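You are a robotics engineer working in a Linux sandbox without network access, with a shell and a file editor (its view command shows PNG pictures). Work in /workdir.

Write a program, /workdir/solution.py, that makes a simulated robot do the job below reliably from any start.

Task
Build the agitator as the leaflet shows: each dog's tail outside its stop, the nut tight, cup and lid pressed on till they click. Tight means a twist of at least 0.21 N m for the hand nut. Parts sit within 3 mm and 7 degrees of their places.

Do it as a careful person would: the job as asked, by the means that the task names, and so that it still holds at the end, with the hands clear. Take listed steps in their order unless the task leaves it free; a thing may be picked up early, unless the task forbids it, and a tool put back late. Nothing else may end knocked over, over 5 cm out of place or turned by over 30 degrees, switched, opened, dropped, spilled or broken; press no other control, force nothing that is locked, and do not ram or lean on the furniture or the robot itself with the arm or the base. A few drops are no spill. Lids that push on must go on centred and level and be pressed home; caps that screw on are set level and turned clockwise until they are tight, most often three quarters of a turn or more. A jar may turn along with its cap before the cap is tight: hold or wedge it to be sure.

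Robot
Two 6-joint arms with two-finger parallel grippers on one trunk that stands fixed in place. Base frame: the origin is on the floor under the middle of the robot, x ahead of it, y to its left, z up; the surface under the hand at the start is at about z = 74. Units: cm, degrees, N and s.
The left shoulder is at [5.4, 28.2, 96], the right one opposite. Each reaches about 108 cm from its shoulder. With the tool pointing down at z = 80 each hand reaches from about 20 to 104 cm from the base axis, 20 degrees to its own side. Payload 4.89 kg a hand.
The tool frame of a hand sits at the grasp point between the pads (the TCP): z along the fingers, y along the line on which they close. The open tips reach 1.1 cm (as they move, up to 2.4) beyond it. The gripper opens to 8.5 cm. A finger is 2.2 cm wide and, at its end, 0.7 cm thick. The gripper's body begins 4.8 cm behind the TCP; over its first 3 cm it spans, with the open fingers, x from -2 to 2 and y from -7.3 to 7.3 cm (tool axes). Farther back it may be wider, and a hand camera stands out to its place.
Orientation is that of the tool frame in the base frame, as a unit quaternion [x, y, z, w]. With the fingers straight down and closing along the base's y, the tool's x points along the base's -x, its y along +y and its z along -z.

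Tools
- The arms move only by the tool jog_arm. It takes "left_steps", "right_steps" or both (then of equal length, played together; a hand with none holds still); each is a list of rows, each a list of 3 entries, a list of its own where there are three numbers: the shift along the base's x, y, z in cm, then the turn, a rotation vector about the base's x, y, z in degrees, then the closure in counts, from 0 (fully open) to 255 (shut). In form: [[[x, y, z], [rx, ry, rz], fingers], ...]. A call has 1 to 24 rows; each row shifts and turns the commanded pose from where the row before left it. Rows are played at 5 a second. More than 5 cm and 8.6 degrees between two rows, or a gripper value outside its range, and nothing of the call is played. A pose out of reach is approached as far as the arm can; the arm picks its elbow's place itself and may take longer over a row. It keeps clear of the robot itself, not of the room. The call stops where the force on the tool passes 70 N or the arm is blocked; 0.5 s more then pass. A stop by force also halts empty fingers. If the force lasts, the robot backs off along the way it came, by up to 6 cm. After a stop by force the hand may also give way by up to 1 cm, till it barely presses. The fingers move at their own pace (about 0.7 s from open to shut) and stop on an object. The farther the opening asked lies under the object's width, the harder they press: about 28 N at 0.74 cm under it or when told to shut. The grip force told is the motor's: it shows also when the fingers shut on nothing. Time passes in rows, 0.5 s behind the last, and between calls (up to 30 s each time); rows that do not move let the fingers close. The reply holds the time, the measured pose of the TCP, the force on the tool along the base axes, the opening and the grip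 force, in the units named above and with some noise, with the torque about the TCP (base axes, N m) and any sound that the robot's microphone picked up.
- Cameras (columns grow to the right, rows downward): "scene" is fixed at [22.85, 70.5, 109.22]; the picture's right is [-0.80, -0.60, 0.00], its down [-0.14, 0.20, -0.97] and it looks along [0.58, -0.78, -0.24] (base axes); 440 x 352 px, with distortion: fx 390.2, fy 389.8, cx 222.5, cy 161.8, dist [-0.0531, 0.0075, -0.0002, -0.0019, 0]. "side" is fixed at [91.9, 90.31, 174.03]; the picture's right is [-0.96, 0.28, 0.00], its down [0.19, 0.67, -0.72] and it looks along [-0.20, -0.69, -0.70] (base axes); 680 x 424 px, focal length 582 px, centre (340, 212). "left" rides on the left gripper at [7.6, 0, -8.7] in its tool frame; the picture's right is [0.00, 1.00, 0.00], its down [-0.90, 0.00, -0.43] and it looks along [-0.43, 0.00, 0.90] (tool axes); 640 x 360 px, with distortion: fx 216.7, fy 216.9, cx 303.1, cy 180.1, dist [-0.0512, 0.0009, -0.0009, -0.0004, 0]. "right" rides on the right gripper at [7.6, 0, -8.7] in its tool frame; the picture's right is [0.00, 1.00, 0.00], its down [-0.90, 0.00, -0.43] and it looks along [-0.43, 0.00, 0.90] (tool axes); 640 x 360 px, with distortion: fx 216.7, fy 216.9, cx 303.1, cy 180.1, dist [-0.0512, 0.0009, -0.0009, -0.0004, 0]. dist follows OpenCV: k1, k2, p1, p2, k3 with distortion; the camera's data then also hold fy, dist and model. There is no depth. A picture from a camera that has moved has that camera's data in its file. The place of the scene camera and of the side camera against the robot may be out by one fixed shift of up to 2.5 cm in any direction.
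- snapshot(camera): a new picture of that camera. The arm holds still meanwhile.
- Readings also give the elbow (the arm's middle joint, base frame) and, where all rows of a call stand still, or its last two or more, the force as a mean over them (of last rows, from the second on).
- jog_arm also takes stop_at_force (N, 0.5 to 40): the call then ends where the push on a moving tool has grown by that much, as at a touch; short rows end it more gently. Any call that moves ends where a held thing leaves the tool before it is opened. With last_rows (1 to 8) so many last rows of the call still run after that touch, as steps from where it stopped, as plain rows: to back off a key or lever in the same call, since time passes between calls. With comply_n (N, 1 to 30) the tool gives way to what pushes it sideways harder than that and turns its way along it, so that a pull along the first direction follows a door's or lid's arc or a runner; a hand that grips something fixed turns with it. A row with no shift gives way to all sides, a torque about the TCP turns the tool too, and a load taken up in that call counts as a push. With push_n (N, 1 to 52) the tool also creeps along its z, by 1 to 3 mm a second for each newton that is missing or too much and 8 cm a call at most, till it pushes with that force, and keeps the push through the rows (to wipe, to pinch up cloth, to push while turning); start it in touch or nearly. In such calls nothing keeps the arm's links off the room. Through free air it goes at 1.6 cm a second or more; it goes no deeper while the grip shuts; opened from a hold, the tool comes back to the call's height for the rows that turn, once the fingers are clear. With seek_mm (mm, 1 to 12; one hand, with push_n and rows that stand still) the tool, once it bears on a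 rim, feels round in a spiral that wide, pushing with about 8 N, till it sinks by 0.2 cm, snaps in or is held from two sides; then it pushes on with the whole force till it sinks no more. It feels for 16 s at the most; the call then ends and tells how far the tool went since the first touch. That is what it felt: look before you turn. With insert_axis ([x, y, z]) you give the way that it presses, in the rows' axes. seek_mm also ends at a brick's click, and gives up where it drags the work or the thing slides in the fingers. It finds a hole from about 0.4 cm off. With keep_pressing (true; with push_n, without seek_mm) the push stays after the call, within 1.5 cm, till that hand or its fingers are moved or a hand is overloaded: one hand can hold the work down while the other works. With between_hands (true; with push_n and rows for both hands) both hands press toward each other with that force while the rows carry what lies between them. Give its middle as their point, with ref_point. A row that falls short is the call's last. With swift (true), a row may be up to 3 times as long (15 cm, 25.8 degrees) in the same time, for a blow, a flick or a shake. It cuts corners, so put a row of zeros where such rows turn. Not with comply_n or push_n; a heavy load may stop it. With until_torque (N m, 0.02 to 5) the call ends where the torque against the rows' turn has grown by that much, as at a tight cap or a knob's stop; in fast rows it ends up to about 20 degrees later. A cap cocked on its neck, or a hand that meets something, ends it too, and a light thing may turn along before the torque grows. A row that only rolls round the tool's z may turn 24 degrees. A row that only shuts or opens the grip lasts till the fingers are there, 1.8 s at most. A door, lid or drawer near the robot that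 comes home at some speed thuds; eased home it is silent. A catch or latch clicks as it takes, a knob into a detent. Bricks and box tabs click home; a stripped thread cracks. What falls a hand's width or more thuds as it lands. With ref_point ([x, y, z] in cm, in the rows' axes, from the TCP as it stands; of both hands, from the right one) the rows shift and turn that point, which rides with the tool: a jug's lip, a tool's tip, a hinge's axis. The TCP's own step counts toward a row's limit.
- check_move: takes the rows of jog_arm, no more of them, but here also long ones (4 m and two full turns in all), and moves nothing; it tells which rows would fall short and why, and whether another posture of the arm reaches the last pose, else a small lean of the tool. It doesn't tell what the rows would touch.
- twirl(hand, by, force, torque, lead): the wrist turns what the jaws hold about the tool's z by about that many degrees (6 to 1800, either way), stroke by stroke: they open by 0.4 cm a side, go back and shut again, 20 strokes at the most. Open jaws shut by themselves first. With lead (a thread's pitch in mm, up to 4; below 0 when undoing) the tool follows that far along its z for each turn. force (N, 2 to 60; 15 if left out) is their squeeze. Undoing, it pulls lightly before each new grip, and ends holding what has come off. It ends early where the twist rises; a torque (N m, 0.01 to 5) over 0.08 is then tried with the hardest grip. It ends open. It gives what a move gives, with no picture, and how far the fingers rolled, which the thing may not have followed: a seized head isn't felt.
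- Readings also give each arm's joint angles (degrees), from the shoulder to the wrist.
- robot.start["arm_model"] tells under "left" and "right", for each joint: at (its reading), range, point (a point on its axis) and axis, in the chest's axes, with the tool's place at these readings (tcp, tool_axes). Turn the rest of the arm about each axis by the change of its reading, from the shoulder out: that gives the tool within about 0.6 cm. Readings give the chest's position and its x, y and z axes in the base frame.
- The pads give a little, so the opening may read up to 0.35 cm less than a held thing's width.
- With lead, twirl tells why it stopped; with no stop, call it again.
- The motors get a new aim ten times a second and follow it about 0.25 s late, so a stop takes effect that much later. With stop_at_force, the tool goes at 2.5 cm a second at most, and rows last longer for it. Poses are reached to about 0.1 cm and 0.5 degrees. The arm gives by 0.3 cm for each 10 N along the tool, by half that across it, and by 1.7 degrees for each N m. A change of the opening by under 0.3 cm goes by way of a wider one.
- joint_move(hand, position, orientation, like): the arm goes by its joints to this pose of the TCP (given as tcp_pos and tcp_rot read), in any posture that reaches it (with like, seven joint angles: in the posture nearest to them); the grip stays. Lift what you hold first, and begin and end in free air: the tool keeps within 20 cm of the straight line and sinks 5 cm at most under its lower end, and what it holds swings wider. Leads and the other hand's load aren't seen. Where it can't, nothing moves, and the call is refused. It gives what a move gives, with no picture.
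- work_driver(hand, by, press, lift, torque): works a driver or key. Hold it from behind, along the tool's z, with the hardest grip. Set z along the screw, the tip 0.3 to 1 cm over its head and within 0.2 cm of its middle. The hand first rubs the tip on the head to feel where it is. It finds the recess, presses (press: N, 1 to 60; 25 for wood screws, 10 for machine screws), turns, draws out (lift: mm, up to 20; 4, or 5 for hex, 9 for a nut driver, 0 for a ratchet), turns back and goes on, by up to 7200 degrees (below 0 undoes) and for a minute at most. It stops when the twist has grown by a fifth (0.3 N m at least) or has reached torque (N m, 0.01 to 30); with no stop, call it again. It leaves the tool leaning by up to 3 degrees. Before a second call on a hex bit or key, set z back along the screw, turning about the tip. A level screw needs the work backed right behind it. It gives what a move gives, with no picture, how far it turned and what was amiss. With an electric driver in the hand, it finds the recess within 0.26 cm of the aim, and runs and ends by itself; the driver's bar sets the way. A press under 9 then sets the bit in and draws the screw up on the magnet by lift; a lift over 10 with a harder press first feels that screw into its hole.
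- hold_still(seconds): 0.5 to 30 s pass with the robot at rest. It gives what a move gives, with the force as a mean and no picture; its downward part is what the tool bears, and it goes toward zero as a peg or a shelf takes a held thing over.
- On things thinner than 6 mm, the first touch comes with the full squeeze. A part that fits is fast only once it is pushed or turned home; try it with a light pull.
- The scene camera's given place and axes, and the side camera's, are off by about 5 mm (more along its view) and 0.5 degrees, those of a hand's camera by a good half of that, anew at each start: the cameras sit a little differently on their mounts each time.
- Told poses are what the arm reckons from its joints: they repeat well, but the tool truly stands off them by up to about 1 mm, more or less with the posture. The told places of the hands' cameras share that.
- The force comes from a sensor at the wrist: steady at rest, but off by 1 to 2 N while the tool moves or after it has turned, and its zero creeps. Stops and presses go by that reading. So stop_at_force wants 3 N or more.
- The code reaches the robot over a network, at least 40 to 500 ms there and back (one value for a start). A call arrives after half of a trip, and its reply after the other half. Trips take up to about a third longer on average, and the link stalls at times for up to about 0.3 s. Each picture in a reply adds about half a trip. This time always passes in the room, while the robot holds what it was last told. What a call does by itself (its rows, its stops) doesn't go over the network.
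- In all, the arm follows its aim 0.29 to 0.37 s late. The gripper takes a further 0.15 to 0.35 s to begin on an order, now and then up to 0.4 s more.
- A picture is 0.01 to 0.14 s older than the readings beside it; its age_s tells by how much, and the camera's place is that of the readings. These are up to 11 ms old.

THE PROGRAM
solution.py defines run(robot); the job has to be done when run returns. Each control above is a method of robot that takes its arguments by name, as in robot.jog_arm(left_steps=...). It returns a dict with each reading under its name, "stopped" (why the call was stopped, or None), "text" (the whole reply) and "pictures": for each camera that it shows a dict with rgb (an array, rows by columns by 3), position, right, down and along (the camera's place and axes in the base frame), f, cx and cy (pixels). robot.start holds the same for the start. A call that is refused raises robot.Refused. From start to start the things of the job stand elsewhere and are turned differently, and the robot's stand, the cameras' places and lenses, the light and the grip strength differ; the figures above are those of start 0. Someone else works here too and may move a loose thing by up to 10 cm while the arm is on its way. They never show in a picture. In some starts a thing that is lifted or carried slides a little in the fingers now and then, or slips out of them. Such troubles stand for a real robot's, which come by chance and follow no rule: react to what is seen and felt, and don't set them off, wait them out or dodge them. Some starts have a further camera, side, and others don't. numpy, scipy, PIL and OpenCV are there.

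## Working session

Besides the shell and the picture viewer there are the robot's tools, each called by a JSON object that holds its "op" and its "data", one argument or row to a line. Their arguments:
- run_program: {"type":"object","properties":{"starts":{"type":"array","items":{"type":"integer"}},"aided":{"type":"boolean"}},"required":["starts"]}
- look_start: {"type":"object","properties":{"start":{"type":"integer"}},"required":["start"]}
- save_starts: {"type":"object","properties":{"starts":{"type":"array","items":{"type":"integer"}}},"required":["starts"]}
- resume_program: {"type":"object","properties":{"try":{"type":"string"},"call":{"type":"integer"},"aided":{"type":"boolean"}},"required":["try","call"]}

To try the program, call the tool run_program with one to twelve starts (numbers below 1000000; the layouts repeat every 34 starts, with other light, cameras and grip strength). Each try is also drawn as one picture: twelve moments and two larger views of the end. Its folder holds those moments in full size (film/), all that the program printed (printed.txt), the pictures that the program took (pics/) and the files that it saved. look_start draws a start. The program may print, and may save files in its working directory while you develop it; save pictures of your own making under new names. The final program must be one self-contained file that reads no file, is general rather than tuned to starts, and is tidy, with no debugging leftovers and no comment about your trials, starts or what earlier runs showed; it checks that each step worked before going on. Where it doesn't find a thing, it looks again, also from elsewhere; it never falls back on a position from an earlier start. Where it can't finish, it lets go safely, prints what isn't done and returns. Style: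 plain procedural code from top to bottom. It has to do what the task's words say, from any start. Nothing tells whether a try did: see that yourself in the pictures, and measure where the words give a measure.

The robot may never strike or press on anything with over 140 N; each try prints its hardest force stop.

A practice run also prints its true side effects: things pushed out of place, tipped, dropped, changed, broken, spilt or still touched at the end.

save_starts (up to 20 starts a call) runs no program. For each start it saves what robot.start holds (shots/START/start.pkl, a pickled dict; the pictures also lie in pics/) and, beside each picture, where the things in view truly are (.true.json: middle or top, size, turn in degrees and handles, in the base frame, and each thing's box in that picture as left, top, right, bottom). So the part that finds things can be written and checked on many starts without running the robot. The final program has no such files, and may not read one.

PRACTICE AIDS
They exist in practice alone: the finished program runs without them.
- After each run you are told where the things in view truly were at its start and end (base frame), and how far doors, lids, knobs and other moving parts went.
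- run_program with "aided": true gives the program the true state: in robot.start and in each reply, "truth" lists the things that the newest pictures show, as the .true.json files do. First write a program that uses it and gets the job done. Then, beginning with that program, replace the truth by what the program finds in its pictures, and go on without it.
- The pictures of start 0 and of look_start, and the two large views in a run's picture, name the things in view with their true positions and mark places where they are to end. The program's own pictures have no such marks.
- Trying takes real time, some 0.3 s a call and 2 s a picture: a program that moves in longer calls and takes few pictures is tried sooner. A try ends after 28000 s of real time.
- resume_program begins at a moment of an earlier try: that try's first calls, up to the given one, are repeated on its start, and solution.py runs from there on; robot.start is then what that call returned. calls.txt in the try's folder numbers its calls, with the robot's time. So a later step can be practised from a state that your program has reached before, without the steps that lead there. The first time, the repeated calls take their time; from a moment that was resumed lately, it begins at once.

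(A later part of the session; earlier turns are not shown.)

```bash
cd /workdir; cat src/e_find.py src/g_run.py
```

```text
# ---------------------------------------------------------------- finding the things

# the round edges (radius, height) that give each kind away, in the order in which they are sought
RIMS = dict(base=[(11.18, 0.45)], cup=[(4.6, 8.45)], auger=[(4.38, 9.65), (1.73, 8.5)], lid=[(4.745, 0.88)],
            disc=[(3.69, 1.0), (1.25, 2.15)], cam=[(3.79, 0.4), (0.85, 1.4)], ring=[(2.88, 0.85), (1.81, 0.85)],
            rest=[(1.47, 0.75), (1.0, 0.75)], nut=[(1.39, 1.5), (1.39, 0.4)], dog=[(0.6, 1.8)])
# where the hands look from, about the base: ahead, aside, heading, lean
LOOKOUTS = ((-4, 14, 0, 0), (-8, 8, -10, 30), (-8, 22, -70, 20), (-6, 32, 20, -15), (-6, 22, 80, 15), (-12, 20, 140, 0))
CAMERA_PLAY = (0.4, 0.4, 0.4, 0.5, 0.5, 0.5)
CELL, PAD_GIVE = 0.25, 0.07
UNSTEADY = ("disc", "lying auger", "low lying auger")
NEARBY = level_grid(0.6, 0.06)


def level_map(centre, forward, ahead, aside):
    """The points of a level map; its columns run forward, its rows to the left."""
    x, y = np.meshgrid(np.arange(-ahead, ahead, CELL), np.arange(-aside, aside, CELL))
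    return (centre + np.dstack([x, y, 0 * x]) @ turn_z(forward).T).astype(np.float32)


def on_ground(points):
    """The points, lifted or lowered onto the board or the base's foot."""
    inside = radius_of("base") - np.linalg.norm((points - the("base")["pos"])[..., :2], axis=-1)
    return points + (state["board"] - points[..., 2] + np.where(inside > 0, 0.45 + 0.1 * inside, 0))[..., None] * UP


def from_above(view, points):
    pixels = project(view, points)
    return sample(view["image"], pixels), sample(view["free"], pixels)


def rim_map(views, points, kind, blur):
    """How well the views show the round edges of a kind at each place."""
    score = 0
    for radius, height in RIMS[kind]:
        grain, seen = 0, 0
        for view in views:
            image, free = from_above(view, points + height * UP)
            power, direction = slopes(image)
            grain = grain + direction * (free / (power + 8 * view["noise"] ** 2))[..., None]
            seen = seen + free
        count = int((radius + 3 * blur) / CELL) + 1
        x, y = np.mgrid[-count:count + 1, -count:count + 1][::-1] * CELL
        band = np.exp(-0.5 * ((np.hypot(x, y) - radius) / blur) ** 2)
        band, angle = band / band.sum(), 2 * np.arctan2(y, x)
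        match = sum(cv2.filter2D(grain[..., k], -1, band * wave(angle)) for k, wave in enumerate((np.cos, np.sin)))
        score = score + match / (cv2.filter2D(seen, -1, band) + 1.5)
    return score / len(RIMS[kind])


def colour_map(views, points):
    """The mean colour at each place, as a multiple of the board's."""
    board = level_map(state["middle"], state["forward"], 15, 40)[::4, ::4]
    total, seen = np.full(points.shape, 0.1), 0.1
    for view in views:
        plain, shown = from_above(view, board)
        if shown.sum() > 200:
            image, free = from_above(view, points)
            total += image / (np.median(plain[shown > 0.9], axis=0) + 2) * free[..., None]
            seen = seen + free[..., None]
    return (total / seen).astype(np.float32)


def peaks(score, points, count):
    best = (score == cv2.dilate(score, np.ones((7, 7)))) & (score > 0)
    return points[best][np.argsort(-score[best])[:count]]


def free_places(points, radius, but=None):
    """Where a part of this radius would not stand in a thing that is known."""
    free = np.ones(points.shape[:2], bool)
    for thing in standing():
        x, y, _ = np.moveaxis((points - thing["pos"]) @ thing["rot"], 2, 0)
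        if thing["kind"] == "leaflet":
            free &= (x < 0.5 - radius) | (abs(y) > 20.5 + radius)
        elif thing is but:
            free &= np.hypot(x, y) > 5 + radius
        elif thing["place"] == "table" or thing["kind"] == "base":
            free &= np.hypot(x, y) > (0.6 if own_kind(thing["kind"]) == "dog" else radius_of(thing["kind"])) + radius - 0.4
    return free


def merit(views, group):
    """The share of a group's edges that the views show, all in all."""
    shares, counts = np.array([agreement(view, group) for view in views]).T
    return float(shares @ counts / (counts.sum() + 20))


def settle_on(views, group, slack, reaches=(3, 2, 1.5)):
    """Turns and shifts a group on the board until it suits the nearest views; returns its merit."""
    views, kind = sorted(views, key=lambda view: np.linalg.norm(view["pos"] - group[0]["pos"]))[:8], group[0]["kind"]
    period = 360 if "lying" in kind else dict(base=90, cam=90, dog=360).get(kind, 0)
    options, shifts = [], level_grid(slack, 0.15)
    for yaw in np.unique(np.arange(-12, 12) * period / 24):
        score = scan(views, moved(group, np.array([0, 0, 0, 0, 0, yaw])), shifts)
        options.append((score.max(), *shifts[score.argmax(), :5], yaw))
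    displace(group, np.array(max(options)[1:]))
    fit(views, [group], (0.5, 0.5, 0, 0, 0, 5), reaches)
    return merit(views, group)


def find_base(views, points):
    """Moves the base, with what is built on it, to where the views show it; returns whether they do."""
    best, group = 0.25, assembly()
    for spot in peaks(rim_map(views, points, "base", 0.5), points, 3):
        trial = moved(group, np.array([*(spot - group[0]["pos"])[:2], 0, 0, 0, 0]))
        score = settle_on(views, trial, 0.3, (7, 5, 3, 2))
        if score > best:
            best = score
            for thing, found in zip(group, trial):
                thing.update(found)
    return best > 0.25


def find_strip(values, points, low, high, rim):
    """The place and yaw at which a box of the map stands out most over a wider box; and by how much."""
    cells, options = np.dstack(np.mgrid[-100:101, -100:101][::-1] * CELL), []
    for yaw in range(-16, 17):
        spots = cells @ turn_z(yaw)[:2, :2]
        strip = ((spots > low) & (spots < high)).all(2)
        border = ((spots > np.add(low, rim[:2])) & (spots < np.add(high, rim[2:]))).all(2) & ~strip
        contrast = cv2.filter2D(values, -1, strip / strip.sum() - border / border.sum())
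        options.append((contrast.max(), state["forward"] + yaw, tuple(points.reshape(-1, 3)[contrast.argmax()])))
    return max(options)


def find_leaflet(views, points):
    """The leaflet's foot shows as a long bright strip."""
    bright = np.where(free_places(points, 1.0), np.minimum(colour_map(views, points)[..., 0], 2.0), 1.0)
    _, yaw, spot = find_strip(bright, points, (0, -21), (3, 21), (-3, -3, 0, 3))
    leaflet = new_thing("leaflet", spot, yaw)
    fit(views, [[leaflet]], (1, 1, 0, 0, 0, 2), (8, 5, 3, 2))
    return leaflet


def find_wall(views):
    """A wall stands where the green bench ends on the right."""
    points = level_map(state["middle"] + turn_z(state["forward"]) @ [0, -60, -1], state["forward"], 35, 25)
    colour = colour_map(views, points)
    green = np.clip(2 * colour[..., 1] / (colour[..., 0] + colour[..., 2]) - 1, 0, 0.25)
    contrast, yaw, spot = find_strip(green, points, (-16, 0), (16, 3), (0, -3, 0, 0))
    if contrast > 0.08:
        note_wall(spot, yaw)


def identify(views, part, kinds, slack):
    """Settles a part as each of the kinds, and keeps the one that suits the views best; returns its merit."""
    results = []
    for kind in kinds:
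        trial = dict(part, kind=kind, pos=on_ground(part["pos"]), rot=np.eye(3))
        results.append((settle_on(views, [trial], slack), dict(trial)))
        if kind in UNSTEADY or flat_distance(trial["pos"], the("base")["pos"]) < radius_of("base") + radius_of(kind):
            fit(views, [[trial]], (0.3, 0.3, 0.3, 6, 6, 5), (5, 3, 2, 1.5))
            results.append((merit(views, [trial]) - 0.08, trial))
    score, best = max(results, key=lambda result: result[0])
    part.update(best)
    return score


def likely_places(views, points, kind):
    """How much each place looks like a part of a kind; the small parts are told by their colours."""
    views = [past_things(view, standing()) for view in views]
    score = free_places(points, RIMS[kind][0][0], the("base")) * (1 if kind == "dog" else rim_map(views, points, kind, 0.15))
    if kind not in ("dog", "rest", "nut"):
        return score
    red, _, blue = cv2.split(cv2.GaussianBlur(colour_map(views, points + 1.0 * UP), (0, 0), 1.5))
    orange = (red - blue) / (red + blue)
    specks = cv2.morphologyEx(np.maximum(orange, 0), cv2.MORPH_TOPHAT, np.ones((17, 17)))
    return score * dict(dog=specks - 0.3, rest=cv2.blur(orange, (11, 11)) > 0.04, nut=red < 0.8)[kind]


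def find_parts(views, points):
    """Finds the parts that lie on the board, the large ones first."""
    points = on_ground(points)
    for kind in list(RIMS)[1:]:
        wanted = 4 if kind == "dog" else 1
        if len(standing(kind)) == wanted:
            continue
        found = [new_thing(kind, spot) for spot in peaks(likely_places(views, points, kind), points, wanted + 3)]
        kinds, slack = (["dog", "lying dog"], 0.9) if kind == "dog" else ([kind], 0.15)
        merits = [identify(views, part, kinds, slack) for part in found]
        for k in np.argsort(merits)[::-1]:
            if merits[k] > dict(rest=0.55, dog=0.3).get(kind, 0.4) and len(standing(kind)) < wanted \
                    and all(flat_distance(found[k]["pos"], other["pos"]) > 1.1 for other in loose(kind)):
                state["things"].append(found[k])


def odd_places(views, points, kind):
    """How much something unknown of the size of a kind stands out from the board at each place."""
    colour = colour_map([past_things(view, standing()) for view in views], points + 0.5 * top_of(kind) * UP)
    odd = np.minimum(abs(np.log(colour + 0.02)).max(2), 0.4) * free_places(points, 1.0, the("base"))
    size = radius_of(kind) / CELL
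    return cv2.GaussianBlur(odd, (0, 0), 0.6 * size) - cv2.GaussianBlur(odd, (0, 0), 1.2 * size)


def find_fallen(views, kind):
    """Finds a part however it lies."""
    state["things"] = [thing for thing in state["things"] if own_kind(thing["kind"]) != kind]
    points = on_ground(level_map(state["middle"], state["forward"], 35, 65))
    spots = list(peaks(likely_places(views, points, kind), points, 3))
    if kind != "nut":
        spots += list(peaks(odd_places(views, points, kind), points, 5))
    found = [new_thing(kind, spot) for spot in spots]
    kinds = [name for name in SHAPES if own_kind(name) == kind]
    merits = [identify(views, part, kinds, 0.5 * radius_of(kind)) for part in found]
    if max(merits, default=0) > 0.4:
        state["things"].append(found[np.argmax(merits)])


def find_stray(view):
    """The outline of something orange on the assembly that is no seated dog, or None."""
    points = the("base")["pos"] + (SEAT["dog"] + 1.2) * UP + 0.3 * level_map(np.zeros(3), 0, 19, 19)
    image, free = from_above(past_things(view, standing("dog")), points)
    orange = (image[..., 0] - image[..., 2]) / (image[..., 0] + image[..., 2] + 1)
    count, labels = cv2.connectedComponents(((orange - np.median(orange)) * free > 0.17).astype(np.uint8))
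    blobs = [points[labels == label] for label in range(1, count)]
    blobs = [blob for blob in blobs if len(blob) * (0.3 * CELL) ** 2 > 0.6 and flat_distance(blob.mean(0), the("base")["pos"]) < 4.4]
    return max(blobs, key=len, default=None)


def inspect(dog):
    """Looks at a dog from close by, to see how it lies."""
    view = look(go_over(dog["pos"] + DOG_HEIGHT * UP, 12, standing()))
    if identify([view], dog, ["dog", "lying dog"], 1.5) < 0.35:
        raise Trouble("a dog is not where it was")
    if dog["kind"] == "dog" and rim_brightness(view, dog) < 0.73:
        dog["kind"] = "upturned dog"
    dog["inspected"] = True


def rim_brightness(view, dog):
    """How bright the rim of a dog's hole is, from 0 as the hole to 1 as the head; on its underside it is a dark chamfer."""
    rings = np.array([np.insert(radius * circle(1)[1], 2, DOG_HEIGHT, axis=1) for radius in (0.1, 0.32, 0.44)])
    hole, rim, head = sample(view["image"], project(view, dog["pos"] + rings @ dog["rot"].T), cv2.INTER_CUBIC)[..., 0].mean(1)
    return (rim - hole) / max(head - hole, 1.0)


def look_round(variation):
    """Pictures of the whole board, from other places for each variation."""
    views = []
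    for own, side in zip(HANDS, (1, -1)):
        hand = own if own in state["hands"] else state["hands"][0]
        for k, (ahead, aside, heading, lean) in enumerate(LOOKOUTS):
            position = state["middle"] + turn_z(state["forward"]) @ [ahead, side * aside, 0]
            position += min(variation, 2) * 3.0 * turn_z(137.5 * (variation + k))[:, 0]
            position[2] = free_height() + 3.5
            rotation = tool_rotation(outward(hand, position) + side * heading, lean)
            for _ in range(40):
                if spare_reach(hand, position, rotation) < 3:
                    position -= turn_z(outward(hand, position))[:, 0]
                elif not has_room(hand, position, rotation):
                    position += 0.05 * (state["middle"] - position) * [1, 1, 0]
            travel(hand, position, rotation)
            views.append(look(hand))
    return views


def calibrate(views, groups, lift=0.0):
    """Finds how each hand's camera sits on its mount, from things seen from several sides."""
    for reaches in ((7, 5, 3), (3, 2, 1.5)):
        for hand in state["hands"]:
            fit([view for view in views if view["hand"] == hand], groups, (0.4, 0.4, lift, 0, 0, 2), reaches, CAMERA_PLAY)


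def locate_base():
    """Finds the base roughly: from where the hands are, or else by looking out from higher up."""
    views = [look(hand) for hand in HANDS]
    centre = np.mean([tool_pose(hand)[0] for hand in HANDS], axis=0)
    centre[2], forward = state["board"], bearing(centre)
    base = new_thing("base", centre, forward)
    state["things"] = [base]
    points = level_map(centre + 15 * turn_z(forward)[:, 0], forward, 50, 80)
    for swing in (0, -25, 25, None):
        if find_base(views, points):
            state.update(middle=base["pos"].copy(), forward=bearing(base["pos"]))
            state["hands"] = [hand for hand in HANDS if can_serve(hand)]
            note_wall(base["pos"] - 54 * turn_z(state["forward"])[:, 1], state["forward"])
            if not state["hands"]:
                raise Trouble("the base is out of reach")
            return
        if swing is not None:
            views = []
            for hand in HANDS:
                position = state["arms"][hand]["root"] + 52 * turn_z(forward + swing)[:, 0]
                position[2] = state["board"] + 38
                move(hand, [(position, tool_rotation(forward + swing, 10))])
                views.append(look(hand))
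    raise Trouble("the base is not to be seen")


def can_serve(hand):
    return spare_reach(hand, state["middle"] + 28 * UP, tool_rotation(outward(hand, state["middle"]), 40)) > 1


def go_over(spot, distance, things):
    """Brings a camera as steeply over a spot as it gets, at a distance; returns its hand."""
    options, things_round = [], [thing for thing in things if flat_distance(thing["pos"], spot) > 2]
    for hand, swing, lean in itertools.product(state["hands"], range(-135, 136, 15), range(-30, 41, 10)):
        rotation = tool_rotation(outward(hand, spot) + swing, lean)
        position = spot - rotation @ [7.6 - 0.2 * distance, 0, distance - 8.7]
        cost = pose_cost(hand, (position, rotation), max(0.0, free_height() + 3 - position[2]), opening(hand), things, 2.0)
        if cost is not None and not hidden(spot[None] - UP, position + rotation @ [7.6, 0, -8.7], things_round)[0]:
            options.append((cost + abs(lean + 10) + 10 * (hand != state["busy"]), hand, position, rotation))
    if not options:
        raise Trouble("no camera gets over the spot")
    _, hand, position, rotation = min(options, key=lambda option: option[0])
    travel(hand, position, rotation)
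    return hand


def look_into():
    """A picture of the assembly from above."""
    return check_base(go_over(the("base")["pos"] + (free_height() - state["board"] - 4) * UP, 15, standing()))


def check_base(hand):
    """Looks whether the base still stands where it stood, and follows it if it has shifted a little."""
    view, group = look(hand), assembly()
    displace(group, np.array([0, 0, state["board"] - group[0]["pos"][2], 0, 0, 0]))
    if follow(view, group, NEARBY, (0.5, 0.5, 0.1, 0, 0, 0))[0] < 0.25:
        raise Trouble("the base is not where it was")
    return view


def touch(height, radius):
    """Lowers shut fingers onto a round top over the base's middle; returns the hand and how high that top is."""
    hand, lean = upright_hand(the("base")["pos"] + max(height + 6, free_height() - state["board"] + 3) * UP, 0)
    rotation = tool_rotation(outward(hand, the("base")["pos"]), lean)
    offset = (height + min(radius, 1.1) * np.sin(np.radians(lean))) * UP - fingertip(0) * rotation[:, 2]
    ask_opening(hand, -1)
    travel(hand, the("base")["pos"] + offset + 3.5 * UP, rotation)
    check_base(hand)
    position = np.array([*the("base")["pos"][:2], state["board"]]) + offset
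    settle(hand, position + 1.5 * UP, rotation, 0.1, 2)
    if not shift(hand, -3.0 * UP, 0.1, stop_at_force=4):
        raise Trouble("the fingers touched nothing over the base")
    return hand, height + tool_pose(hand)[0][2] - position[2]


def survey(variation):
    """Looks over the board and finds the base and all that is not built on it yet."""
    state["things"] = assembly()
    views = look_round(variation)
    if not find_base(views, level_map(state["middle"], state["forward"], 35, 65)):
        raise Trouble("the base is not to be seen")
    base = the("base")
    if not state["measured"]:
        calibrate(views, [[base]], 1.0)
        state["board"] = state["middle"][2] = base["pos"][2]
        find_wall(views)
        seen_at = base["pos"].copy(), base["rot"].copy()
        hand, height = touch(STUD_TOP, 0.3)
        shift(hand, 3.0 * UP)
        state["board"] += height - STUD_TOP + PAD_GIVE
        base["pos"], base["rot"] = seen_at
        base["pos"][2] = state["middle"][2] = state["board"]
        calibrate(views, [[base]])
    points = level_map(state["middle"], state["forward"], 35, 65)
    state["things"].append(find_leaflet(views, points))
    find_parts(views, points)
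    if not state["measured"]:
        calibrate(views, [[thing] for thing in standing() if SHAPES[thing["kind"]].get("walls")])
        state["measured"] = True
    return views


# ---------------------------------------------------------------- the job

COUNTS = dict(ring=1, auger=1, cam=1, dog=4, disc=1, nut=1, cup=1, lid=1)
STEPS = [(kind, count + 1) for kind in COUNTS for count in range(COUNTS[kind])]


def count_built(kind):
    return sum(thing["kind"] == kind for thing in assembly())


def free_hand():
    """Stands a held part back where it was taken, or else just loosens the fingers."""
    hand = state["busy"]
    if state["held"]:
        part = state["held"][1]
        position, axes = tool_pose(hand)
        lifted = within_reach(hand, position + max(0.1, free_height() - part["pos"][2]) * UP, axes)
        if not shift(hand, lifted - position, 0.4, stop_at_force=4):
            set_down(*part["home"])
            return
    if hand:
        let_go(hand)


def note_seated(views, kind):
    """Notes the parts of a kind that have come to lie in their seats."""
    for pin in free_seats(kind):
        part = new_thing(kind, state["middle"])
        put_in_seat(part, pin)
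        if len(standing(kind)) < COUNTS[kind] and is_seated(views, part):
            state["things"].append(part)


def look_again(kind, variation):
    """Surveys the board anew; a part that has slipped may lie in its seat, beside it, or on its side."""
    views = survey(variation)
    if len(standing(kind)) < COUNTS[kind]:
        note_seated(views if kind in ("ring", "auger") else [look_into()], kind)
    if kind in RIGHTING_WAYS and not count_built(kind):
        find_fallen(views, kind)
    if kind == "dog":
        outline = find_stray(look_into())
        if outline is not None:
            clear_stray(outline, variation)
            survey(variation)


def do_step(kind, count):
    """Builds on one part, looking again and trying anew after a trouble; returns whether it worked."""
    state["heard"] = ""
    for attempt in range(12):
        try:
            if not state["hands"]:
                locate_base()
                for hand in HANDS:
                    park(hand)
            if attempt or not state["measured"]:
                free_hand()
                look_again(kind, attempt)
            if count_built(kind) < count:
                mount(kind)
            if (kind, count) == ("dog", 4):
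                straighten_dogs()
            if kind == "nut":
                tighten()
            if kind in ("cup", "lid"):
                press_home(kind, 5.4 if kind == "cup" else 2.3)
            return True
        except (Trouble, ValueError) as trouble:
            print(f"{kind}: {trouble}")
    return False


def build():
    """Does the steps in their order; returns the parts that are left."""
    for done, (kind, count) in enumerate(STEPS):
        if not do_step(kind, count):
            return [kind for kind, _ in STEPS[done:]]
    return []


def clear_hands():
    try:
        free_hand()
    except Trouble as trouble:
        print(f"letting go: {trouble}")
    try:
        if state["busy"]:
            park(state["busy"])
    except Trouble as trouble:
        print(f"drawing back: {trouble}")


def run(robot):
    state.update(robot=robot, reading=robot.start, heard="", held=None, busy=None, hands=[], things=[], balls={},
                 measured=False, board=75.0, closure={hand: 0 for hand in HANDS},
                 camera_error={hand: np.zeros(6) for hand in HANDS},
                 arms={hand: read_arm(robot.start, hand) for hand in HANDS})
    left = build()
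    clear_hands()
    print("Not done: " + ", ".join(left) if left else "The agitator is built.")
```

```bash
cd /workdir; cat src/a_model.py src/b_vision.py
```

```text
"""Builds the agitator: ring, auger, cam, four dogs, disc, nut, cup and lid."""
import itertools
from collections import namedtuple

import cv2
import numpy as np
from scipy.spatial.transform import Rotation

UP = np.array([0.0, 0.0, 1.0])
FLIP = np.diag([-1.0, 1.0, -1.0])
HANDS = ("left", "right")
state = {}


class Trouble(Exception):
    """A step did not work."""


# ---------------------------------------------------------------- geometry

def turn(vector):
    return Rotation.from_rotvec(vector, degrees=True).as_matrix()


def turn_z(angle):
    c, s = np.cos(np.radians(angle)), np.sin(np.radians(angle))
    return np.array([[c, -s, 0.0], [s, c, 0.0], [0.0, 0.0, 1.0]])


def turn_vector(matrix):
    return Rotation.from_matrix(matrix).as_rotvec(degrees=True)


def wrap(angle, period=360.0):
    return (angle + period / 2) % period - period / 2


def bearing(vector):
    return float(np.degrees(np.arctan2(vector[1], vector[0])))


def flat_distance(a, b):
    return float(np.hypot(a[0] - b[0], a[1] - b[1]))


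def yaw_of(matrix):
    return bearing([matrix[0, 0] + matrix[1, 1], matrix[1, 0] - matrix[0, 1]])


def tilt_of(matrix):
    """What is left of a rotation without its yaw."""
    return matrix @ turn_z(-yaw_of(matrix))


def tool_rotation(heading, lean):
    """Fingers down, their tips leaning towards the heading; the camera is then behind them."""
    return turn_z(heading) @ turn([0.0, -lean, 0.0]) @ FLIP


# ---------------------------------------------------------------- shapes (cm)

def circle(radius, x=0.0, y=0.0, start=0.0, end=360.0):
    """Points of an outline and their outward normals; a radius below 0 makes a hole."""
    count = int(np.clip(abs(radius) * 20, 10, 72))
    angles = np.radians(np.linspace(start, end, count, endpoint=False))
    normals = np.stack([np.cos(angles), np.sin(angles)], 1)
    return np.array([x, y]) + abs(radius) * normals, np.sign(radius) * normals


def polyline(corners, spacing=0.25):
    points, normals = [], []
    for a, b in zip(np.array(corners[:-1]), np.array(corners[1:])):
        length = np.linalg.norm(b - a)
        count = int(length / spacing) + 2
        points.append(np.linspace(a, b, count))
        normals.append(np.tile([(b - a)[1] / length, -(b - a)[0] / length], (count, 1)))
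    return np.vstack(points), np.vstack(normals)


def square(half):
    corners = [(half, half), (-half, half), (-half, -half), (half, -half), (half, half)]
    return polyline(corners if half > 0 else corners[::-1])


def quarters(points):
    return [np.array(points) @ turn_z(90 * k).T for k in range(4)]


STUD_TOP, PIN_RADIUS, PIN_TOP, PLATE_TOP, DOG_HEIGHT, TAIL_ANGLE = 23.8, 2.6, 1.55, 0.4, 1.8, 67.0
PINS = quarters([PIN_RADIUS, 0.0, 0.0])
HEAD = circle(0.6, start=48, end=325)
TAIL = polyline([(0.45, -0.42), (1.78, -0.155), (1.78, 0.155), (0.45, 0.42)], 0.2)
DOG_SOLIDS = [(x, 0, 0, r, 0, DOG_HEIGHT) for x, r in ((0, 0.6), (0.7, 0.36), (1.2, 0.26), (1.6, 0.18))]
FINS = [line @ turn_z(45).T for side in (-0.25, 0.25)
        for ends in ([(3.4, side, 8.53), (5.8, side, 6.29)], [(6.3, side, 5.87), (10.2, side, 2.93)])
        for line in quarters(ends + [(0.03, side, 0)])]


def upturned(kind, radius, height):
    return dict(lie=(kind, turn([180, 0, 0]), (0, 0, height)), solids=[(0, 0, 0, radius, 0, height)])


def lying(kind, radius, height, tilt=90):
    rotation = turn([0, tilt, 0])
    return dict(lie=(kind, rotation, rotation[0, 2] * np.array([-height / 2, 0, radius])),
                solids=[(0, 0, 0, np.hypot(radius, height / 2), 0, 2 * radius + height * rotation[2, 2])])


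# walls, and low walls that only count when seen from low down: (outline, top or None, bottom or None)
# lines: straight edges (end, end, side from which they show)
# solids, and bulk that the camera can see past: upright tubes (x, y, inner radius, outer radius, bottom, top)
# lie: for a part that has fallen over, its own kind, and how that is turned and shifted
SHAPES = {
    "base": dict(
        walls=[(circle(11.18), 0.45, None), (circle(3.0), 9.6, None), (circle(1.69), 18.85, 9.6),
               (square(0.68), 20.2, 19.1), (circle(0.385), 23.65, 20.25)],
        lines=FINS,
        solids=[(0, 0, 0, 11.18, 0, 0.45), (0, 0, 0, 3.0, 0, 9.6), (0, 0, 0, 1.69, 9.6, 18.85),
                (0, 0, 0, 0.68, 18.85, 20.2), (0, 0, 0, 0.385, 20.2, 23.8)],
        bulk=[(0, 0, 0, r, 0, top) for r, top in ((10.5, 0.6), (9.5, 0.9), (8, 1.3), (6.5, 2.2), (5, 4.5), (1.69, 19.1))]),
    "ring": dict(
        walls=[(circle(2.88), 0.85, 0.0), (circle(-1.81), 0.85, 0.0)],
        solids=[(0, 0, 1.81, 2.88, 0, 0.85)]),
    "auger": dict(
        walls=[(circle(4.38), 9.65, 8.2), (circle(-4.0), 9.65, 8.5), (circle(-1.73), 8.5, None)],
        low_walls=[(circle(2.88), 8.2, 0.0), (circle(-1.73), None, 0.0)],
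        solids=[(0, 0, 4.0, 4.38, 8.5, 9.65), (0, 0, 1.73, 4.38, 8.2, 8.5), (0, 0, 1.73, 2.88, 0, 8.2)],
        bulk=[(0, 0, 0, 4.55, 0, 8.0)]),
    "upturned auger": upturned("auger", 4.55, 9.65),
    "lying auger": lying("auger", 4.38, 9.65),
    "low lying auger": lying("auger", 2.88, 9.65, 76),
    "cam": dict(
        walls=[(circle(3.79), PLATE_TOP, 0.0), (square(1.045), 1.4, PLATE_TOP), (square(-0.74), 1.4, None)]
        + [(circle(0.19, x, y), PIN_TOP, PLATE_TOP) for x, y, _ in PINS],
        solids=[(0, 0, 0, 3.79, 0, PLATE_TOP), (0, 0, 0, 1.045, PLATE_TOP, 1.4)]
        + [(x, y, 0, 0.19, PLATE_TOP, PIN_TOP) for x, y, _ in PINS]),
    "dog": dict(
        walls=[((np.vstack([HEAD[0], TAIL[0]]), np.vstack([HEAD[1], TAIL[1]])), DOG_HEIGHT, 0.0),
               (circle(-0.245), DOG_HEIGHT, None), (circle(-0.35), None, 0.0)],
        solids=DOG_SOLIDS),
    "upturned dog": dict(
        lie=("dog", turn([180, 0, 0]), (0, 0, DOG_HEIGHT)), solids=DOG_SOLIDS),
    "lying dog": dict(
        lie=("dog", turn([0, 14.5, 0]) @ turn([-90, 0, 0]), (0, -DOG_HEIGHT / 2, 0.6)),
        solids=[(x, y, 0, 0.6, 0, top) for x, top in ((0, 1.2), (1.2, 0.8)) for y in (-0.4, 0.4)]),
    "stray dog": dict(
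        solids=[(0, 0, 0, 1.3, 0, DOG_HEIGHT)]),
    "disc": dict(
        walls=[(circle(3.69), 1.0, None), (circle(1.25), 2.15, 1.0), (circle(-0.41), 2.18, None)],
        solids=[(0, 0, 0, 3.69, 0.7, 1.0), (0, 0, 0, 1.25, 1.0, 2.15)]),
    "nut": dict(
        walls=[(circle(1.39), 1.5, 0.4), (circle(-0.41), 1.55, None)],
        low_walls=[(circle(0.8), 0.4, None), (circle(-0.41), None, 0.0)],
        solids=[(0, 0, 0, 1.39, 0.4, 1.5)]),
    "upturned nut": upturned("nut", 1.39, 1.55),
    "lying nut": lying("nut", 1.39, 1.55),
    "cup": dict(
        walls=[(circle(4.73), 8.45, 0.0), (circle(-4.41), 8.45, 5.4)],
        low_walls=[(circle(-4.41), 5.0, 0.0)],
        solids=[(0, 0, 4.41, 4.73, 0, 8.45), (0, 0, 0, 4.73, 5.0, 5.4)]),
    "upturned cup": upturned("cup", 4.73, 8.45),
    "lying cup": lying("cup", 4.73, 8.45),
    "lid": dict(
        walls=[(circle(4.745), 0.88, None), (circle(1.3), 2.3, 0.88)],
        solids=[(0, 0, 0, 4.745, 0.5, 0.88), (0, 0, 0, 1.3, 0.88, 2.3)]),
    "rest": dict(
        walls=[(circle(1.47), 0.75, 0.0), (circle(-1.0), 0.75, 0.0)],
        solids=[(0, 0, 0, 1.47, 0, 0.75)]),
    "leaflet": dict(
        walls=[], solids=[],
        lines=[np.array(ends + [UP]) for ends in ([(0, -21, 0), (0, 21, 0)], [(0, -21, 0), (9.65, -21, 26.5)],
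                                                  [(0, 21, 0), (9.65, 21, 26.5)])]),
}


def new_thing(kind, position, yaw=0.0):
    """A thing's position is the middle of its underside; a dog's x axis runs along its tail."""
    state["named"] = state.get("named", 0) + 1
    return dict(name=state["named"], kind=kind, pos=np.array(position, float), rot=turn_z(yaw), place="table")


def own_kind(kind):
    return kind.split()[-1]


def as_modelled(thing):
    """A part that has fallen over, as its own kind with the pose of that."""
    if "lie" not in SHAPES[thing["kind"]]:
        return thing
    kind, rotation, offset = SHAPES[thing["kind"]]["lie"]
    return dict(thing, kind=kind, pos=thing["pos"] + thing["rot"] @ offset, rot=thing["rot"] @ rotation)


def described_as(part, kind):
    """The same part in the same pose, told as another of its kinds."""
    own = as_modelled(part)
    _, rotation, offset = SHAPES[kind].get("lie", (kind, np.eye(3), np.zeros(3)))
    return dict(own, kind=kind, pos=own["pos"] - own["rot"] @ rotation.T @ offset, rot=own["rot"] @ rotation.T)


def radius_of(kind):
    return max([np.hypot(x, y) + outer for x, y, _, outer, _, _ in SHAPES[kind]["solids"]], default=0.0)


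def top_of(kind):
    return max(solid[5] for solid in SHAPES[kind]["solids"])


def fingertip(width):
    """How far the fingertips stand beyond the TCP at this opening."""
    return float(np.sqrt(33.05 - (width / 2 - 0.57) ** 2) - 3.29)


def gripper_pieces(width):
    """Convex pieces of the gripper: a polygon in the tool's y and z, and a half width along x."""
    a, t = width / 2, fingertip(width)
    knee_y, knee_z = 6.3 + 0.07 * width, -6.3 - 0.28 * width
    side = [([(a, t), (a + 0.72, t), (a + 0.72, t - 3.75), (a, t - 3.75)], 1.1),
            ([(a + 0.7, t - 0.65), (a + 1.1, t - 0.65), (a + 1.15, t - 1.5), (a + 0.7, t - 1.5)], 0.75),
            ([(a + 0.7, t - 1.5), (a + 1.15, t - 1.5), (a + 1.4, t - 4.2), (a + 0.7, t - 4.2)], 1.3),
            ([(a + 0.1, t - 3.9), (a + 1.3, t - 4.0), (a + 3.1, t - 4.7), (a + 3.1, t - 5.4), (a + 0.1, t - 5.0)], 1.2),
            ([(a + 0.1, t - 4.9), (a + 1.3, t - 4.9), (2.0, -7.7), (0.7, -7.7)], 1.95),
            ([(a + 3.1, t - 4.9), (a + 1.5, t - 5.0), (knee_y - 2.2, knee_z), (knee_y, knee_z)], 1.0)]
    pieces = [(np.array(corners) * [sign, 1], half) for corners, half in side for sign in (1, -1)]
    return pieces + [(np.array([(-3.0, -5.9), (3.0, -5.9), (3.6, -8.0), (-3.6, -8.0)]), 3.2)]


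# ---------------------------------------------------------------- pictures

def slopes(image):
    """The strength of the edges in an image, and their direction as a vector at twice its angle."""
    gx, gy = (np.atleast_3d(cv2.Sobel(image, -1, *order, scale=0.125)) for order in ((1, 0), (0, 1)))
    return (gx * gx + gy * gy).sum(2), np.dstack([(gx * gx - gy * gy).sum(2), 2 * (gx * gy).sum(2)])


def edge_data(image):
    power, grain = slopes(image)
    noise = float(np.median(power)) + 0.05
    return dict(image=image, grain=grain / (power + 8 * noise)[..., None], noise=np.sqrt(noise))


def make_view(picture, hand):
    image = cv2.GaussianBlur(picture["rgb"].astype(np.float32), (0, 0), 0.7)
    view = dict(edge_data(image), hand=hand, lens=picture, tool=tool_pose(hand), width=opening(hand),
                pos=np.array(picture["position"], float),
                rot=np.array([picture["right"], picture["down"], picture["along"]], float).T)
    view["free"] = finger_mask(view)
    unclipped = image[image.max(2) < 250]
    white = np.median(unclipped[unclipped.sum(1) >= np.percentile(unclipped.sum(1), 92)], axis=0)
    view["orange"] = dict(view, **edge_data(image[..., 0] - image[..., 2] * (white[0] / white[2])))
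    return view


def suited(view, group):
    """The dogs stand out best where only the orange of a picture is kept."""
    return view["orange"] if own_kind(group[0]["kind"]) == "dog" else view


def camera_pose(view):
    error = state["camera_error"][view["hand"]]
    return view["pos"] + view["rot"] @ error[:3], view["rot"] @ turn(error[3:])


def to_pixels(view, local):
    lens = view["lens"]
    depth = np.maximum(local[..., 2], 0.5)
    x, y = np.clip(local[..., 0] / depth, -2.3, 2.3), np.clip(local[..., 1] / depth, -1.4, 1.4)
    k1, k2, p1, p2, k3 = map(float, lens.get("dist", [0] * 5))
    r = x * x + y * y
    scale = 1 + r * (k1 + r * (k2 + r * k3))
    return np.stack([lens["f"] * (x * scale + 2 * p1 * x * y + p2 * (r + 2 * x * x)) + lens["cx"],
                     lens.get("fy", lens["f"]) * (y * scale + p1 * (r + 2 * y * y) + 2 * p2 * x * y) + lens["cy"]], -1)


def project(view, points):
    position, rotation = camera_pose(view)
    return to_pixels(view, (points - position) @ rotation)


def sample(image, pixels, method=cv2.INTER_LINEAR):
    return cv2.remap(image, pixels.astype(np.float32), None, method)


def free_mask(view, bodies):
    """1 where a picture shows none of the convex bodies, each given by its corners; 0 on them and at the border."""
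    free = np.zeros(view["image"].shape[:2], np.uint8)
    free[1:-1, 1:-1] = 1
    for corners in bodies:
        cv2.fillConvexPoly(free, cv2.convexHull(np.round(project(view, corners)).astype(np.int32)), 0)
    return cv2.erode(free, np.ones((7, 7), np.uint8)).astype(np.float32)


def finger_mask(view):
    position, rotation = view["tool"]
    boxes = [np.array([(x, y, z) for x in (-half, half) for y, z in corners])
             for corners, half in gripper_pieces(view["width"])]
    return free_mask(view, [position + box @ rotation.T for box in boxes])


def past_things(view, things):
    """A view in which the tall ones among the things count as not seen."""
    tubes = []
    for thing in things:
        for x, y, _, outer, bottom, top in SHAPES[thing["kind"]]["solids"]:
            if thing["pos"][2] + top > state["board"] + 4:
                ends = [np.insert(circle(outer + 0.2, x, y)[0], 2, height, axis=1) for height in (bottom, top)]
                tubes.append(thing["pos"] + np.vstack(ends) @ thing["rot"].T)
    return dict(view, free=view["free"] * free_mask(view, tubes))


def model_edges(kind, eye):
    """Points and directions of the edges that face an eye, in the thing's own frame."""
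    points, directions = [], []

    def add_line(a, b, spacing):
        count = int(np.clip(np.linalg.norm(b - a) / spacing, 2, 20))
        points.append(a + np.outer((np.arange(count) + 1) / (count + 1), b - a))
        directions.append(np.tile((b - a) / np.linalg.norm(b - a), (count, 1)))

    low_walls = SHAPES[kind].get("low_walls", []) if eye[2] < 0.5 * np.hypot(*eye[:2]) else []
    for (outline, normals), top, bottom in SHAPES[kind]["walls"] + low_walls:
        facing = ((eye[:2] - outline) * normals).sum(1)
        along = np.stack([-normals[:, 1], normals[:, 0], 0 * facing], 1)
        for height, side in ((top, 1), (bottom, -1)):
            if height is not None:
                shown = (facing > 0) | (side * (eye[2] - height) > 0)
                points.append(np.insert(outline[shown], 2, height, axis=1))
                directions.append(along[shown])
        if None not in (top, bottom):
            for i in np.flatnonzero((facing > 0) != np.roll(facing > 0, 1)):
                spot = outline[i] + (outline[i - 1] - outline[i]) * facing[i] / (facing[i] - facing[i - 1])
                add_line(np.append(spot, bottom), np.append(spot, top), 0.3)
    for a, b, side in SHAPES[kind].get("lines", []):
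        if (eye - a) @ side > 0:
            add_line(a, b, 0.8)
    return np.vstack(points), np.vstack(directions)


def hidden(points, eye, things):
    """Which points lie behind one of the things."""
    result = np.zeros(len(points), bool)
    for thing in map(as_modelled, things):
        start = (points - thing["pos"]) @ thing["rot"]
        ray = (eye - points) @ thing["rot"]
        rise = np.where(abs(ray[:, 2]) < 1e-6, 1e-6, ray[:, 2])
        for x, y, inner, outer, bottom, top in SHAPES[thing["kind"]]["solids"]:
            ends = np.clip([(bottom + 0.03 - start[:, 2]) / rise, (top - 0.03 - start[:, 2]) / rise], 0, 1)
            enter, leave = ends.min(0), ends.max(0)
            offset = start[:, :2] - (x, y)
            nearest = np.clip(-(offset * ray[:, :2]).sum(1) / (ray[:, :2] ** 2).sum(1).clip(1e-9), enter, leave)
            radii = [np.hypot(*(offset + s[:, None] * ray[:, :2]).T) for s in (nearest, enter, leave)]
            result |= (leave > enter) & (radii[0] < outer - 0.04) & (np.maximum(*radii[1:]) > inner + 0.04)
    return result


def visible_edges(view, group):
    """The edges of a group of things that a view should show, in the base frame."""
    eye = camera_pose(view)[0]
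    points, directions = [], []
    for thing in map(as_modelled, group):
        p, d = model_edges(thing["kind"], (eye - thing["pos"]) @ thing["rot"])
        points.append(thing["pos"] + p @ thing["rot"].T)
        directions.append(d @ thing["rot"].T)
    points, directions = np.vstack(points), np.vstack(directions)
    others = [t for t in state["things"] if all(t["name"] != g["name"] for g in group)]
    shown = sample(view["free"], project(view, points)[None])[0] > 0.9
    shown &= ~hidden(points, eye, list(group) + others)
    return points[shown], directions[shown]


def pixel_normals(view, points, directions):
    pixels = project(view, points)
    along = project(view, points + 0.02 * directions) - pixels
    along /= np.linalg.norm(along, axis=1).clip(1e-9)[:, None]
    return pixels, np.stack([-along[:, 1], along[:, 0]], 1)


def find_edges(view, pixels, normals, reach):
    """How far along each normal the best edge lies (pixels), and how clear it is (0 to 1)."""
    steps = np.arange(-reach - 1, reach + 1.01, 0.25)
    line = pixels[:, None] + steps[None, :, None] * normals[:, None]
    along = normals[:, None, ::-1] * [1, -1]
    profile = np.atleast_3d(sum(sample(view["image"], line + k * along, cv2.INTER_CUBIC) for k in (-0.9, 0, 0.9)) / 3)
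    slope = np.linalg.norm(profile[:, 4:] - profile[:, :-4], axis=2)
    steps = steps[3:-3]
    peaks = (slope[:, 1:-1] >= slope[:, 2:]) & (slope[:, 1:-1] >= slope[:, :-2])
    merit = np.sqrt(slope[:, 1:-1]) * peaks * np.exp(-0.5 * (steps / reach) ** 2)
    best, rows = merit.argmax(1), np.arange(len(pixels))
    before, peak, after = (slope[rows, best + k] for k in range(3))
    offsets = steps[best] + 0.25 * np.clip(0.5 * (before - after) / np.minimum(before - 2 * peak + after, -1e-6), -1, 1)
    return offsets, (merit.max(1) > 0) * peak ** 3 / (peak ** 3 + (3.5 * view["noise"]) ** 3)


def pivot_of(group):
    """A group turns about its first member, a held part about the place where it is gripped."""
    return group[0]["pos"] + (group[0]["rot"] @ group[0]["grip"] if group[0]["place"] == "hand" else 0)


def displace(group, change):
    """Shifts (cm) and turns (degrees) a group of things."""
    pivot, rotation = pivot_of(group), turn(change[3:])
    for thing in group:
        thing["pos"] = pivot + change[:3] + rotation @ (thing["pos"] - pivot)
        thing["rot"] = rotation @ thing["rot"]


def moved(group, change):
    """A displaced copy of a group."""
    copy = [dict(thing) for thing in group]
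    displace(copy, change)
    return copy


def fit(views, groups, freedom, reaches=(3, 2, 1.5, 1.5), camera_freedom=(0,) * 6):
    """Moves the groups, and the camera on its mount, until their edges lie on those in the views.

    The freedoms are the expected errors: three in cm and three in degrees."""
    spread = np.concatenate([np.tile(freedom, len(groups)), camera_freedom]).astype(float)
    total = np.zeros(len(spread))
    for reach in reaches:
        rows, offsets, clarity = [np.zeros((0, len(spread)))], [[]], [[]]
        for view in views:
            eye, axes = camera_pose(view)
            for k, group in enumerate(groups):
                points, directions = visible_edges(view, group)
                if len(points) < 6:
                    continue
                pixels, normals = pixel_normals(view, points, directions)
                local = (points - eye) @ axes
                slope = np.stack([((to_pixels(view, local + 0.01 * axis) - pixels) * normals).sum(1) / 0.01
                                  for axis in np.eye(3)], 1)
                row = np.zeros((len(points), len(spread)))
                row[:, 6 * k:6 * k + 3] = slope @ axes.T
                row[:, 6 * k + 3:6 * k + 6] = np.radians(np.cross(points - pivot_of(group), slope @ axes.T))
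                row[:, -6:] = np.hstack([-slope, np.radians(np.cross(slope, local))])
                offset, clear = find_edges(suited(view, group), pixels, normals, reach)
                rows.append(row * spread)
                offsets.append(offset)
                clarity.append(clear)
        rows, offsets, clarity = np.vstack(rows), np.concatenate(offsets), np.concatenate(clarity)
        step = np.zeros(len(spread))
        for _ in range(6):
            weights = clarity / (1 + ((offsets - rows @ step) / (0.3 * reach)) ** 2)
            step = np.linalg.solve(rows.T @ (rows * weights[:, None]) + np.eye(len(spread)),
                                   rows.T @ (weights * offsets) - total)
        total += step
        for k, group in enumerate(groups):
            displace(group, (step * spread)[6 * k:6 * k + 6])
        state["camera_error"][views[0]["hand"]] += (step * spread)[-6:]


def agreement(view, group):
    """The share of a group's expected edges that the view shows, and how many were expected."""
    points, directions = visible_edges(view, group)
    if len(points) < 6:
        return 0.0, 0
    offsets, clarity = find_edges(suited(view, group), *pixel_normals(view, points, directions), 2.5)
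    return float(np.mean(clarity * np.exp(-0.5 * (offsets / 0.7) ** 2))), len(points)


def scan(views, group, changes):
    """A rough score for each of many small changes of a group's pose."""
    pivot, score, count = pivot_of(group), np.zeros(len(changes)), 15
    rotations = turn(changes[:, 3:]).transpose(0, 2, 1) if changes[:, 3:].any() else np.eye(3)
    for view in views:
        points, directions = (a[::1 + len(a) // 90] for a in visible_edges(view, group))
        if len(points) < 6:
            continue
        normals = pixel_normals(view, points, directions)[1]
        wanted = np.stack([normals[:, 0] ** 2 - normals[:, 1] ** 2, 2 * normals.prod(1)], 1)
        eye, axes = camera_pose(view)
        local = (points - pivot) @ (rotations @ axes) + ((pivot - eye + changes[:, :3]) @ axes)[:, None]
        pixels = to_pixels(view, local.astype(np.float32))
        score += ((sample(suited(view, group)["grain"], pixels) * wanted).sum(2) * sample(view["free"], pixels)).sum(1)
        count += len(points)
    return score / count


def level_grid(span, spacing):
    steps = np.arange(-round(span / spacing), round(span / spacing) + 1) * spacing
    return np.array([(x, y, 0, 0, 0, 0) for x in steps for y in steps], float)


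def follow(view, group, changes, freedom, tries=1, margin=0.02):
    """Fits a group from where it was expected, and from the likeliest changes if that is clearly better.

    Returns its agreement, and whether one of the changes was taken."""
    score, starts = scan([view], group, changes), [np.zeros(6)]
    scale = np.ptp(changes, axis=0).clip(1e-6)
    for _ in range(tries):
        starts.append(changes[score.argmax()])
        score[np.linalg.norm((changes - starts[-1]) / scale, axis=1) < 0.15] = -1
    results = []
    for start in starts:
        trial = moved(group, start)
        fit([view], [trial], freedom)
        size = start.any() + 2 * np.linalg.norm(start[:3]) + 0.1 * np.linalg.norm(start[3:])
        results.append((agreement(view, trial)[0] - margin * size, start.any(), trial))
    _, changed, best = max(results, key=lambda result: result[0])
    for thing, found in zip(group, best):
        thing.update(found)
    return agreement(view, group)[0], changed
```

```bash
cd /workdir; cat dev/x8.py; cat dev/vl.py; cat dev/ed.py; cat dev/t47.py; cat dev/r.py; cat dev/build.py
```

```text
import random
def true_of(kind,views):
    return ','.join({f"t{t['tilt']}" for v in views for t in v['truth'] or [] if NAMES.get(t['name'])==kind})
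def anywhere(parts): return dict(cost=random.uniform(0,30))
def lay(kind,final):
    part=loose(kind)[0]
    relay(plan_relay(part,'lying '+kind,anywhere,RIGHTING_WAYS[kind]))
    if final.startswith('up'):
        part.update(described_as(part,final))
        relay(plan_relay(part,final,anywhere,WAYS[final]))
def close(kind):
    part=loose(kind)[0]
    v=look(go_over(part['pos']+1.5*UP,12,standing()))
    note(f"close v{v['id']} "+true_of(kind,[v]))
def run(robot):
    random.seed(int(robot.start['left_tcp_pos'][0]*100))
    STEPS[:]=STEPS[:2]
    try:
        D['truth']=robot.start.get('truth'); _run(Proxy(robot))
        for kind,final in CASES:
            note(f"| {D['n']}:{final}")
            try:
                if final!=kind: lay(kind,final)
                if kind=='nut': close(kind)
            except Trouble as t: print(str(t))
            for attempt in range(1,5):
                try:
                    free_hand(); views=survey(attempt); find_fallen(views,kind); note(f"v{views[-1]['id']} true "+true_of(kind,views))
                    if not loose(kind): continue
                    if loose(kind)[0]['kind']==kind: break
                    checkpoint(f"{final.replace(' ','_')}{attempt}"); stand_up(loose(kind)[0]); note('STOOD')
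                except Trouble as t: print(str(t))
            flush()
    finally: flush()
CASES=[('nut','lying nut'),('nut','upturned nut'),('cup','lying cup'),('cup','upturned cup')]
# loads saved views for offline work
import sys; sys.path.insert(0,'/workdir/dev')
from off import *
G=load_src(); exec(open('/workdir/dev/draw.py').read(),G); globals().update(G)
def VL(run,i,setstate=True,start=''):
    d=pickle.load(open(sorted(glob.glob(f'/workdir/runs/{run:03d}_start{start}' if start!='' else f'/workdir/runs/{run:03d}_*'))[0]+f'/v{i:03d}.pkl','rb'))
    if setstate:
        state.update(d['state'])
        for k,t in enumerate(state['things']): t.setdefault('name',100+k)
    h=d['hand']; state['reading']={h+'_tcp_pos':d['tool'][0],h+'_tcp_rot':Rotation.from_matrix(d['tool'][1]).as_quat(),h+'_gripper_width':d['width']}
    v=make_view(d['pic'],h); v['truth']=d['truth']; v['id']=f'{run}/{i}'; return v
def desc(t): return f"{t['kind']} {t['pos'].round(2)} tilt {turn_vector(t['rot']@turn_z(-yaw_of(t['rot'])))[:2].round(1)} yaw {yaw_of(t['rot']):.1f}"
A,B,C,P,E,F,G=[f'/workdir/src/{x}' for x in('a_model.py','b_vision.py','c_arm.py','d_plan.py','e_find.py','f_steps.py','g_run.py')]
def sub(f,a,b,n=1):
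    s=open(f).read(); assert a in s,(f,a); open(f,'w').write(s.replace(a,b,n))
def setdef(f,name,text):
    import re
    s=open(f).read(); m=re.search(r'^def %s\(.*?(?=^\S|\Z)'%name,s[s.index('def %s('%name):].replace('def %s('%name,'def %s('%name,1),re.S|re.M)
    i=s.index('def %s('%name); j=i+4
    m=re.search(r'^\S',s[j:][s[j:].index('\n'):],re.M)
    end=len(s) if not m else j+s[j:].index('\n')+m.start()
    tail='\n\n\n' if m else '\n'
    open(f,'w').write(s[:i]+(text.strip('\n')+tail if text else '')+s[end:])
from fall import *
ims=[]
def crop(v,c,h,size=200):
    u=project(v,c[None])[0]; x,y=u.astype(int); im=np.pad(v['lens']['rgb'],((60,60),(60,60),(0,0)))[y+60-h:y+60+h,x+60-h:x+60+h,::-1].astype(np.float32)
    im=(255*np.clip(im/np.percentile(im,99.5),0,1)**.8).astype(np.uint8)
    return cv2.resize(im,(size,size),interpolation=cv2.INTER_CUBIC),lambda p:((project(v,p)-[x-h,y-h]+.5)*size/2/h-.5)
for s,ids in ((4,(29,30,43,44)),(7,(29,30,43,44)),(2,(45,58,72,73))):
    for i in ids:
        v=VL(31,i,start=s); nut=[t for t in state['things'] if own_kind(t['kind'])=='nut']; t=[t for t in v['truth'] if t['name']=='hand nut']
        if not t: ims.append(np.zeros((600,300,3),np.uint8)[:400,:200]); continue
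        im,pr=crop(v,np.array(t[0]['centre']),40); im2=im.copy()
        if nut:
            for a in pr(visible_edges(v,nut)[0]): cv2.circle(im2,tuple(int(round(x)) for x in a),1,(0,0,255),-1)
        cv2.putText(im,f"{s}/{i} t{t[0]['tilt']}",(3,14),0,.5,(0,255,255),1); ims.append(np.vstack([im,im2]))
tile(ims,6,'/tmp/up.png')

def resumed():
    left=list(itertools.dropwhile(lambda step: do_step(*step), STEPS[D['step']:D['step']+int(globals().get('COUNT',99))]))
    free_hand(); park(state['busy']); print('left',left)
# build.py [main.py [checkpoint.pkl]] : without arguments the clean program
import sys,glob,base64,zlib,pickle
s=''.join(open(f).read() for f in sorted(glob.glob('/workdir/src/*.py')))
if len(sys.argv)>1:
    s+='\n\n'+open('/workdir/dev/draw.py').read()+open('/workdir/dev/dbg.py').read()
    if len(sys.argv)>2:
        b=open(sys.argv[2],'rb').read(); s+=f'\nBLOB={base64.b64encode(zlib.compress(b))!r}\n'; print('resume at call',pickle.loads(b)['call'])
    s+=open(sys.argv[1]).read()
open('/workdir/solution.py','w').write(s); compile(s,'solution.py','exec'); print(len(s.splitlines()),'lines')
```

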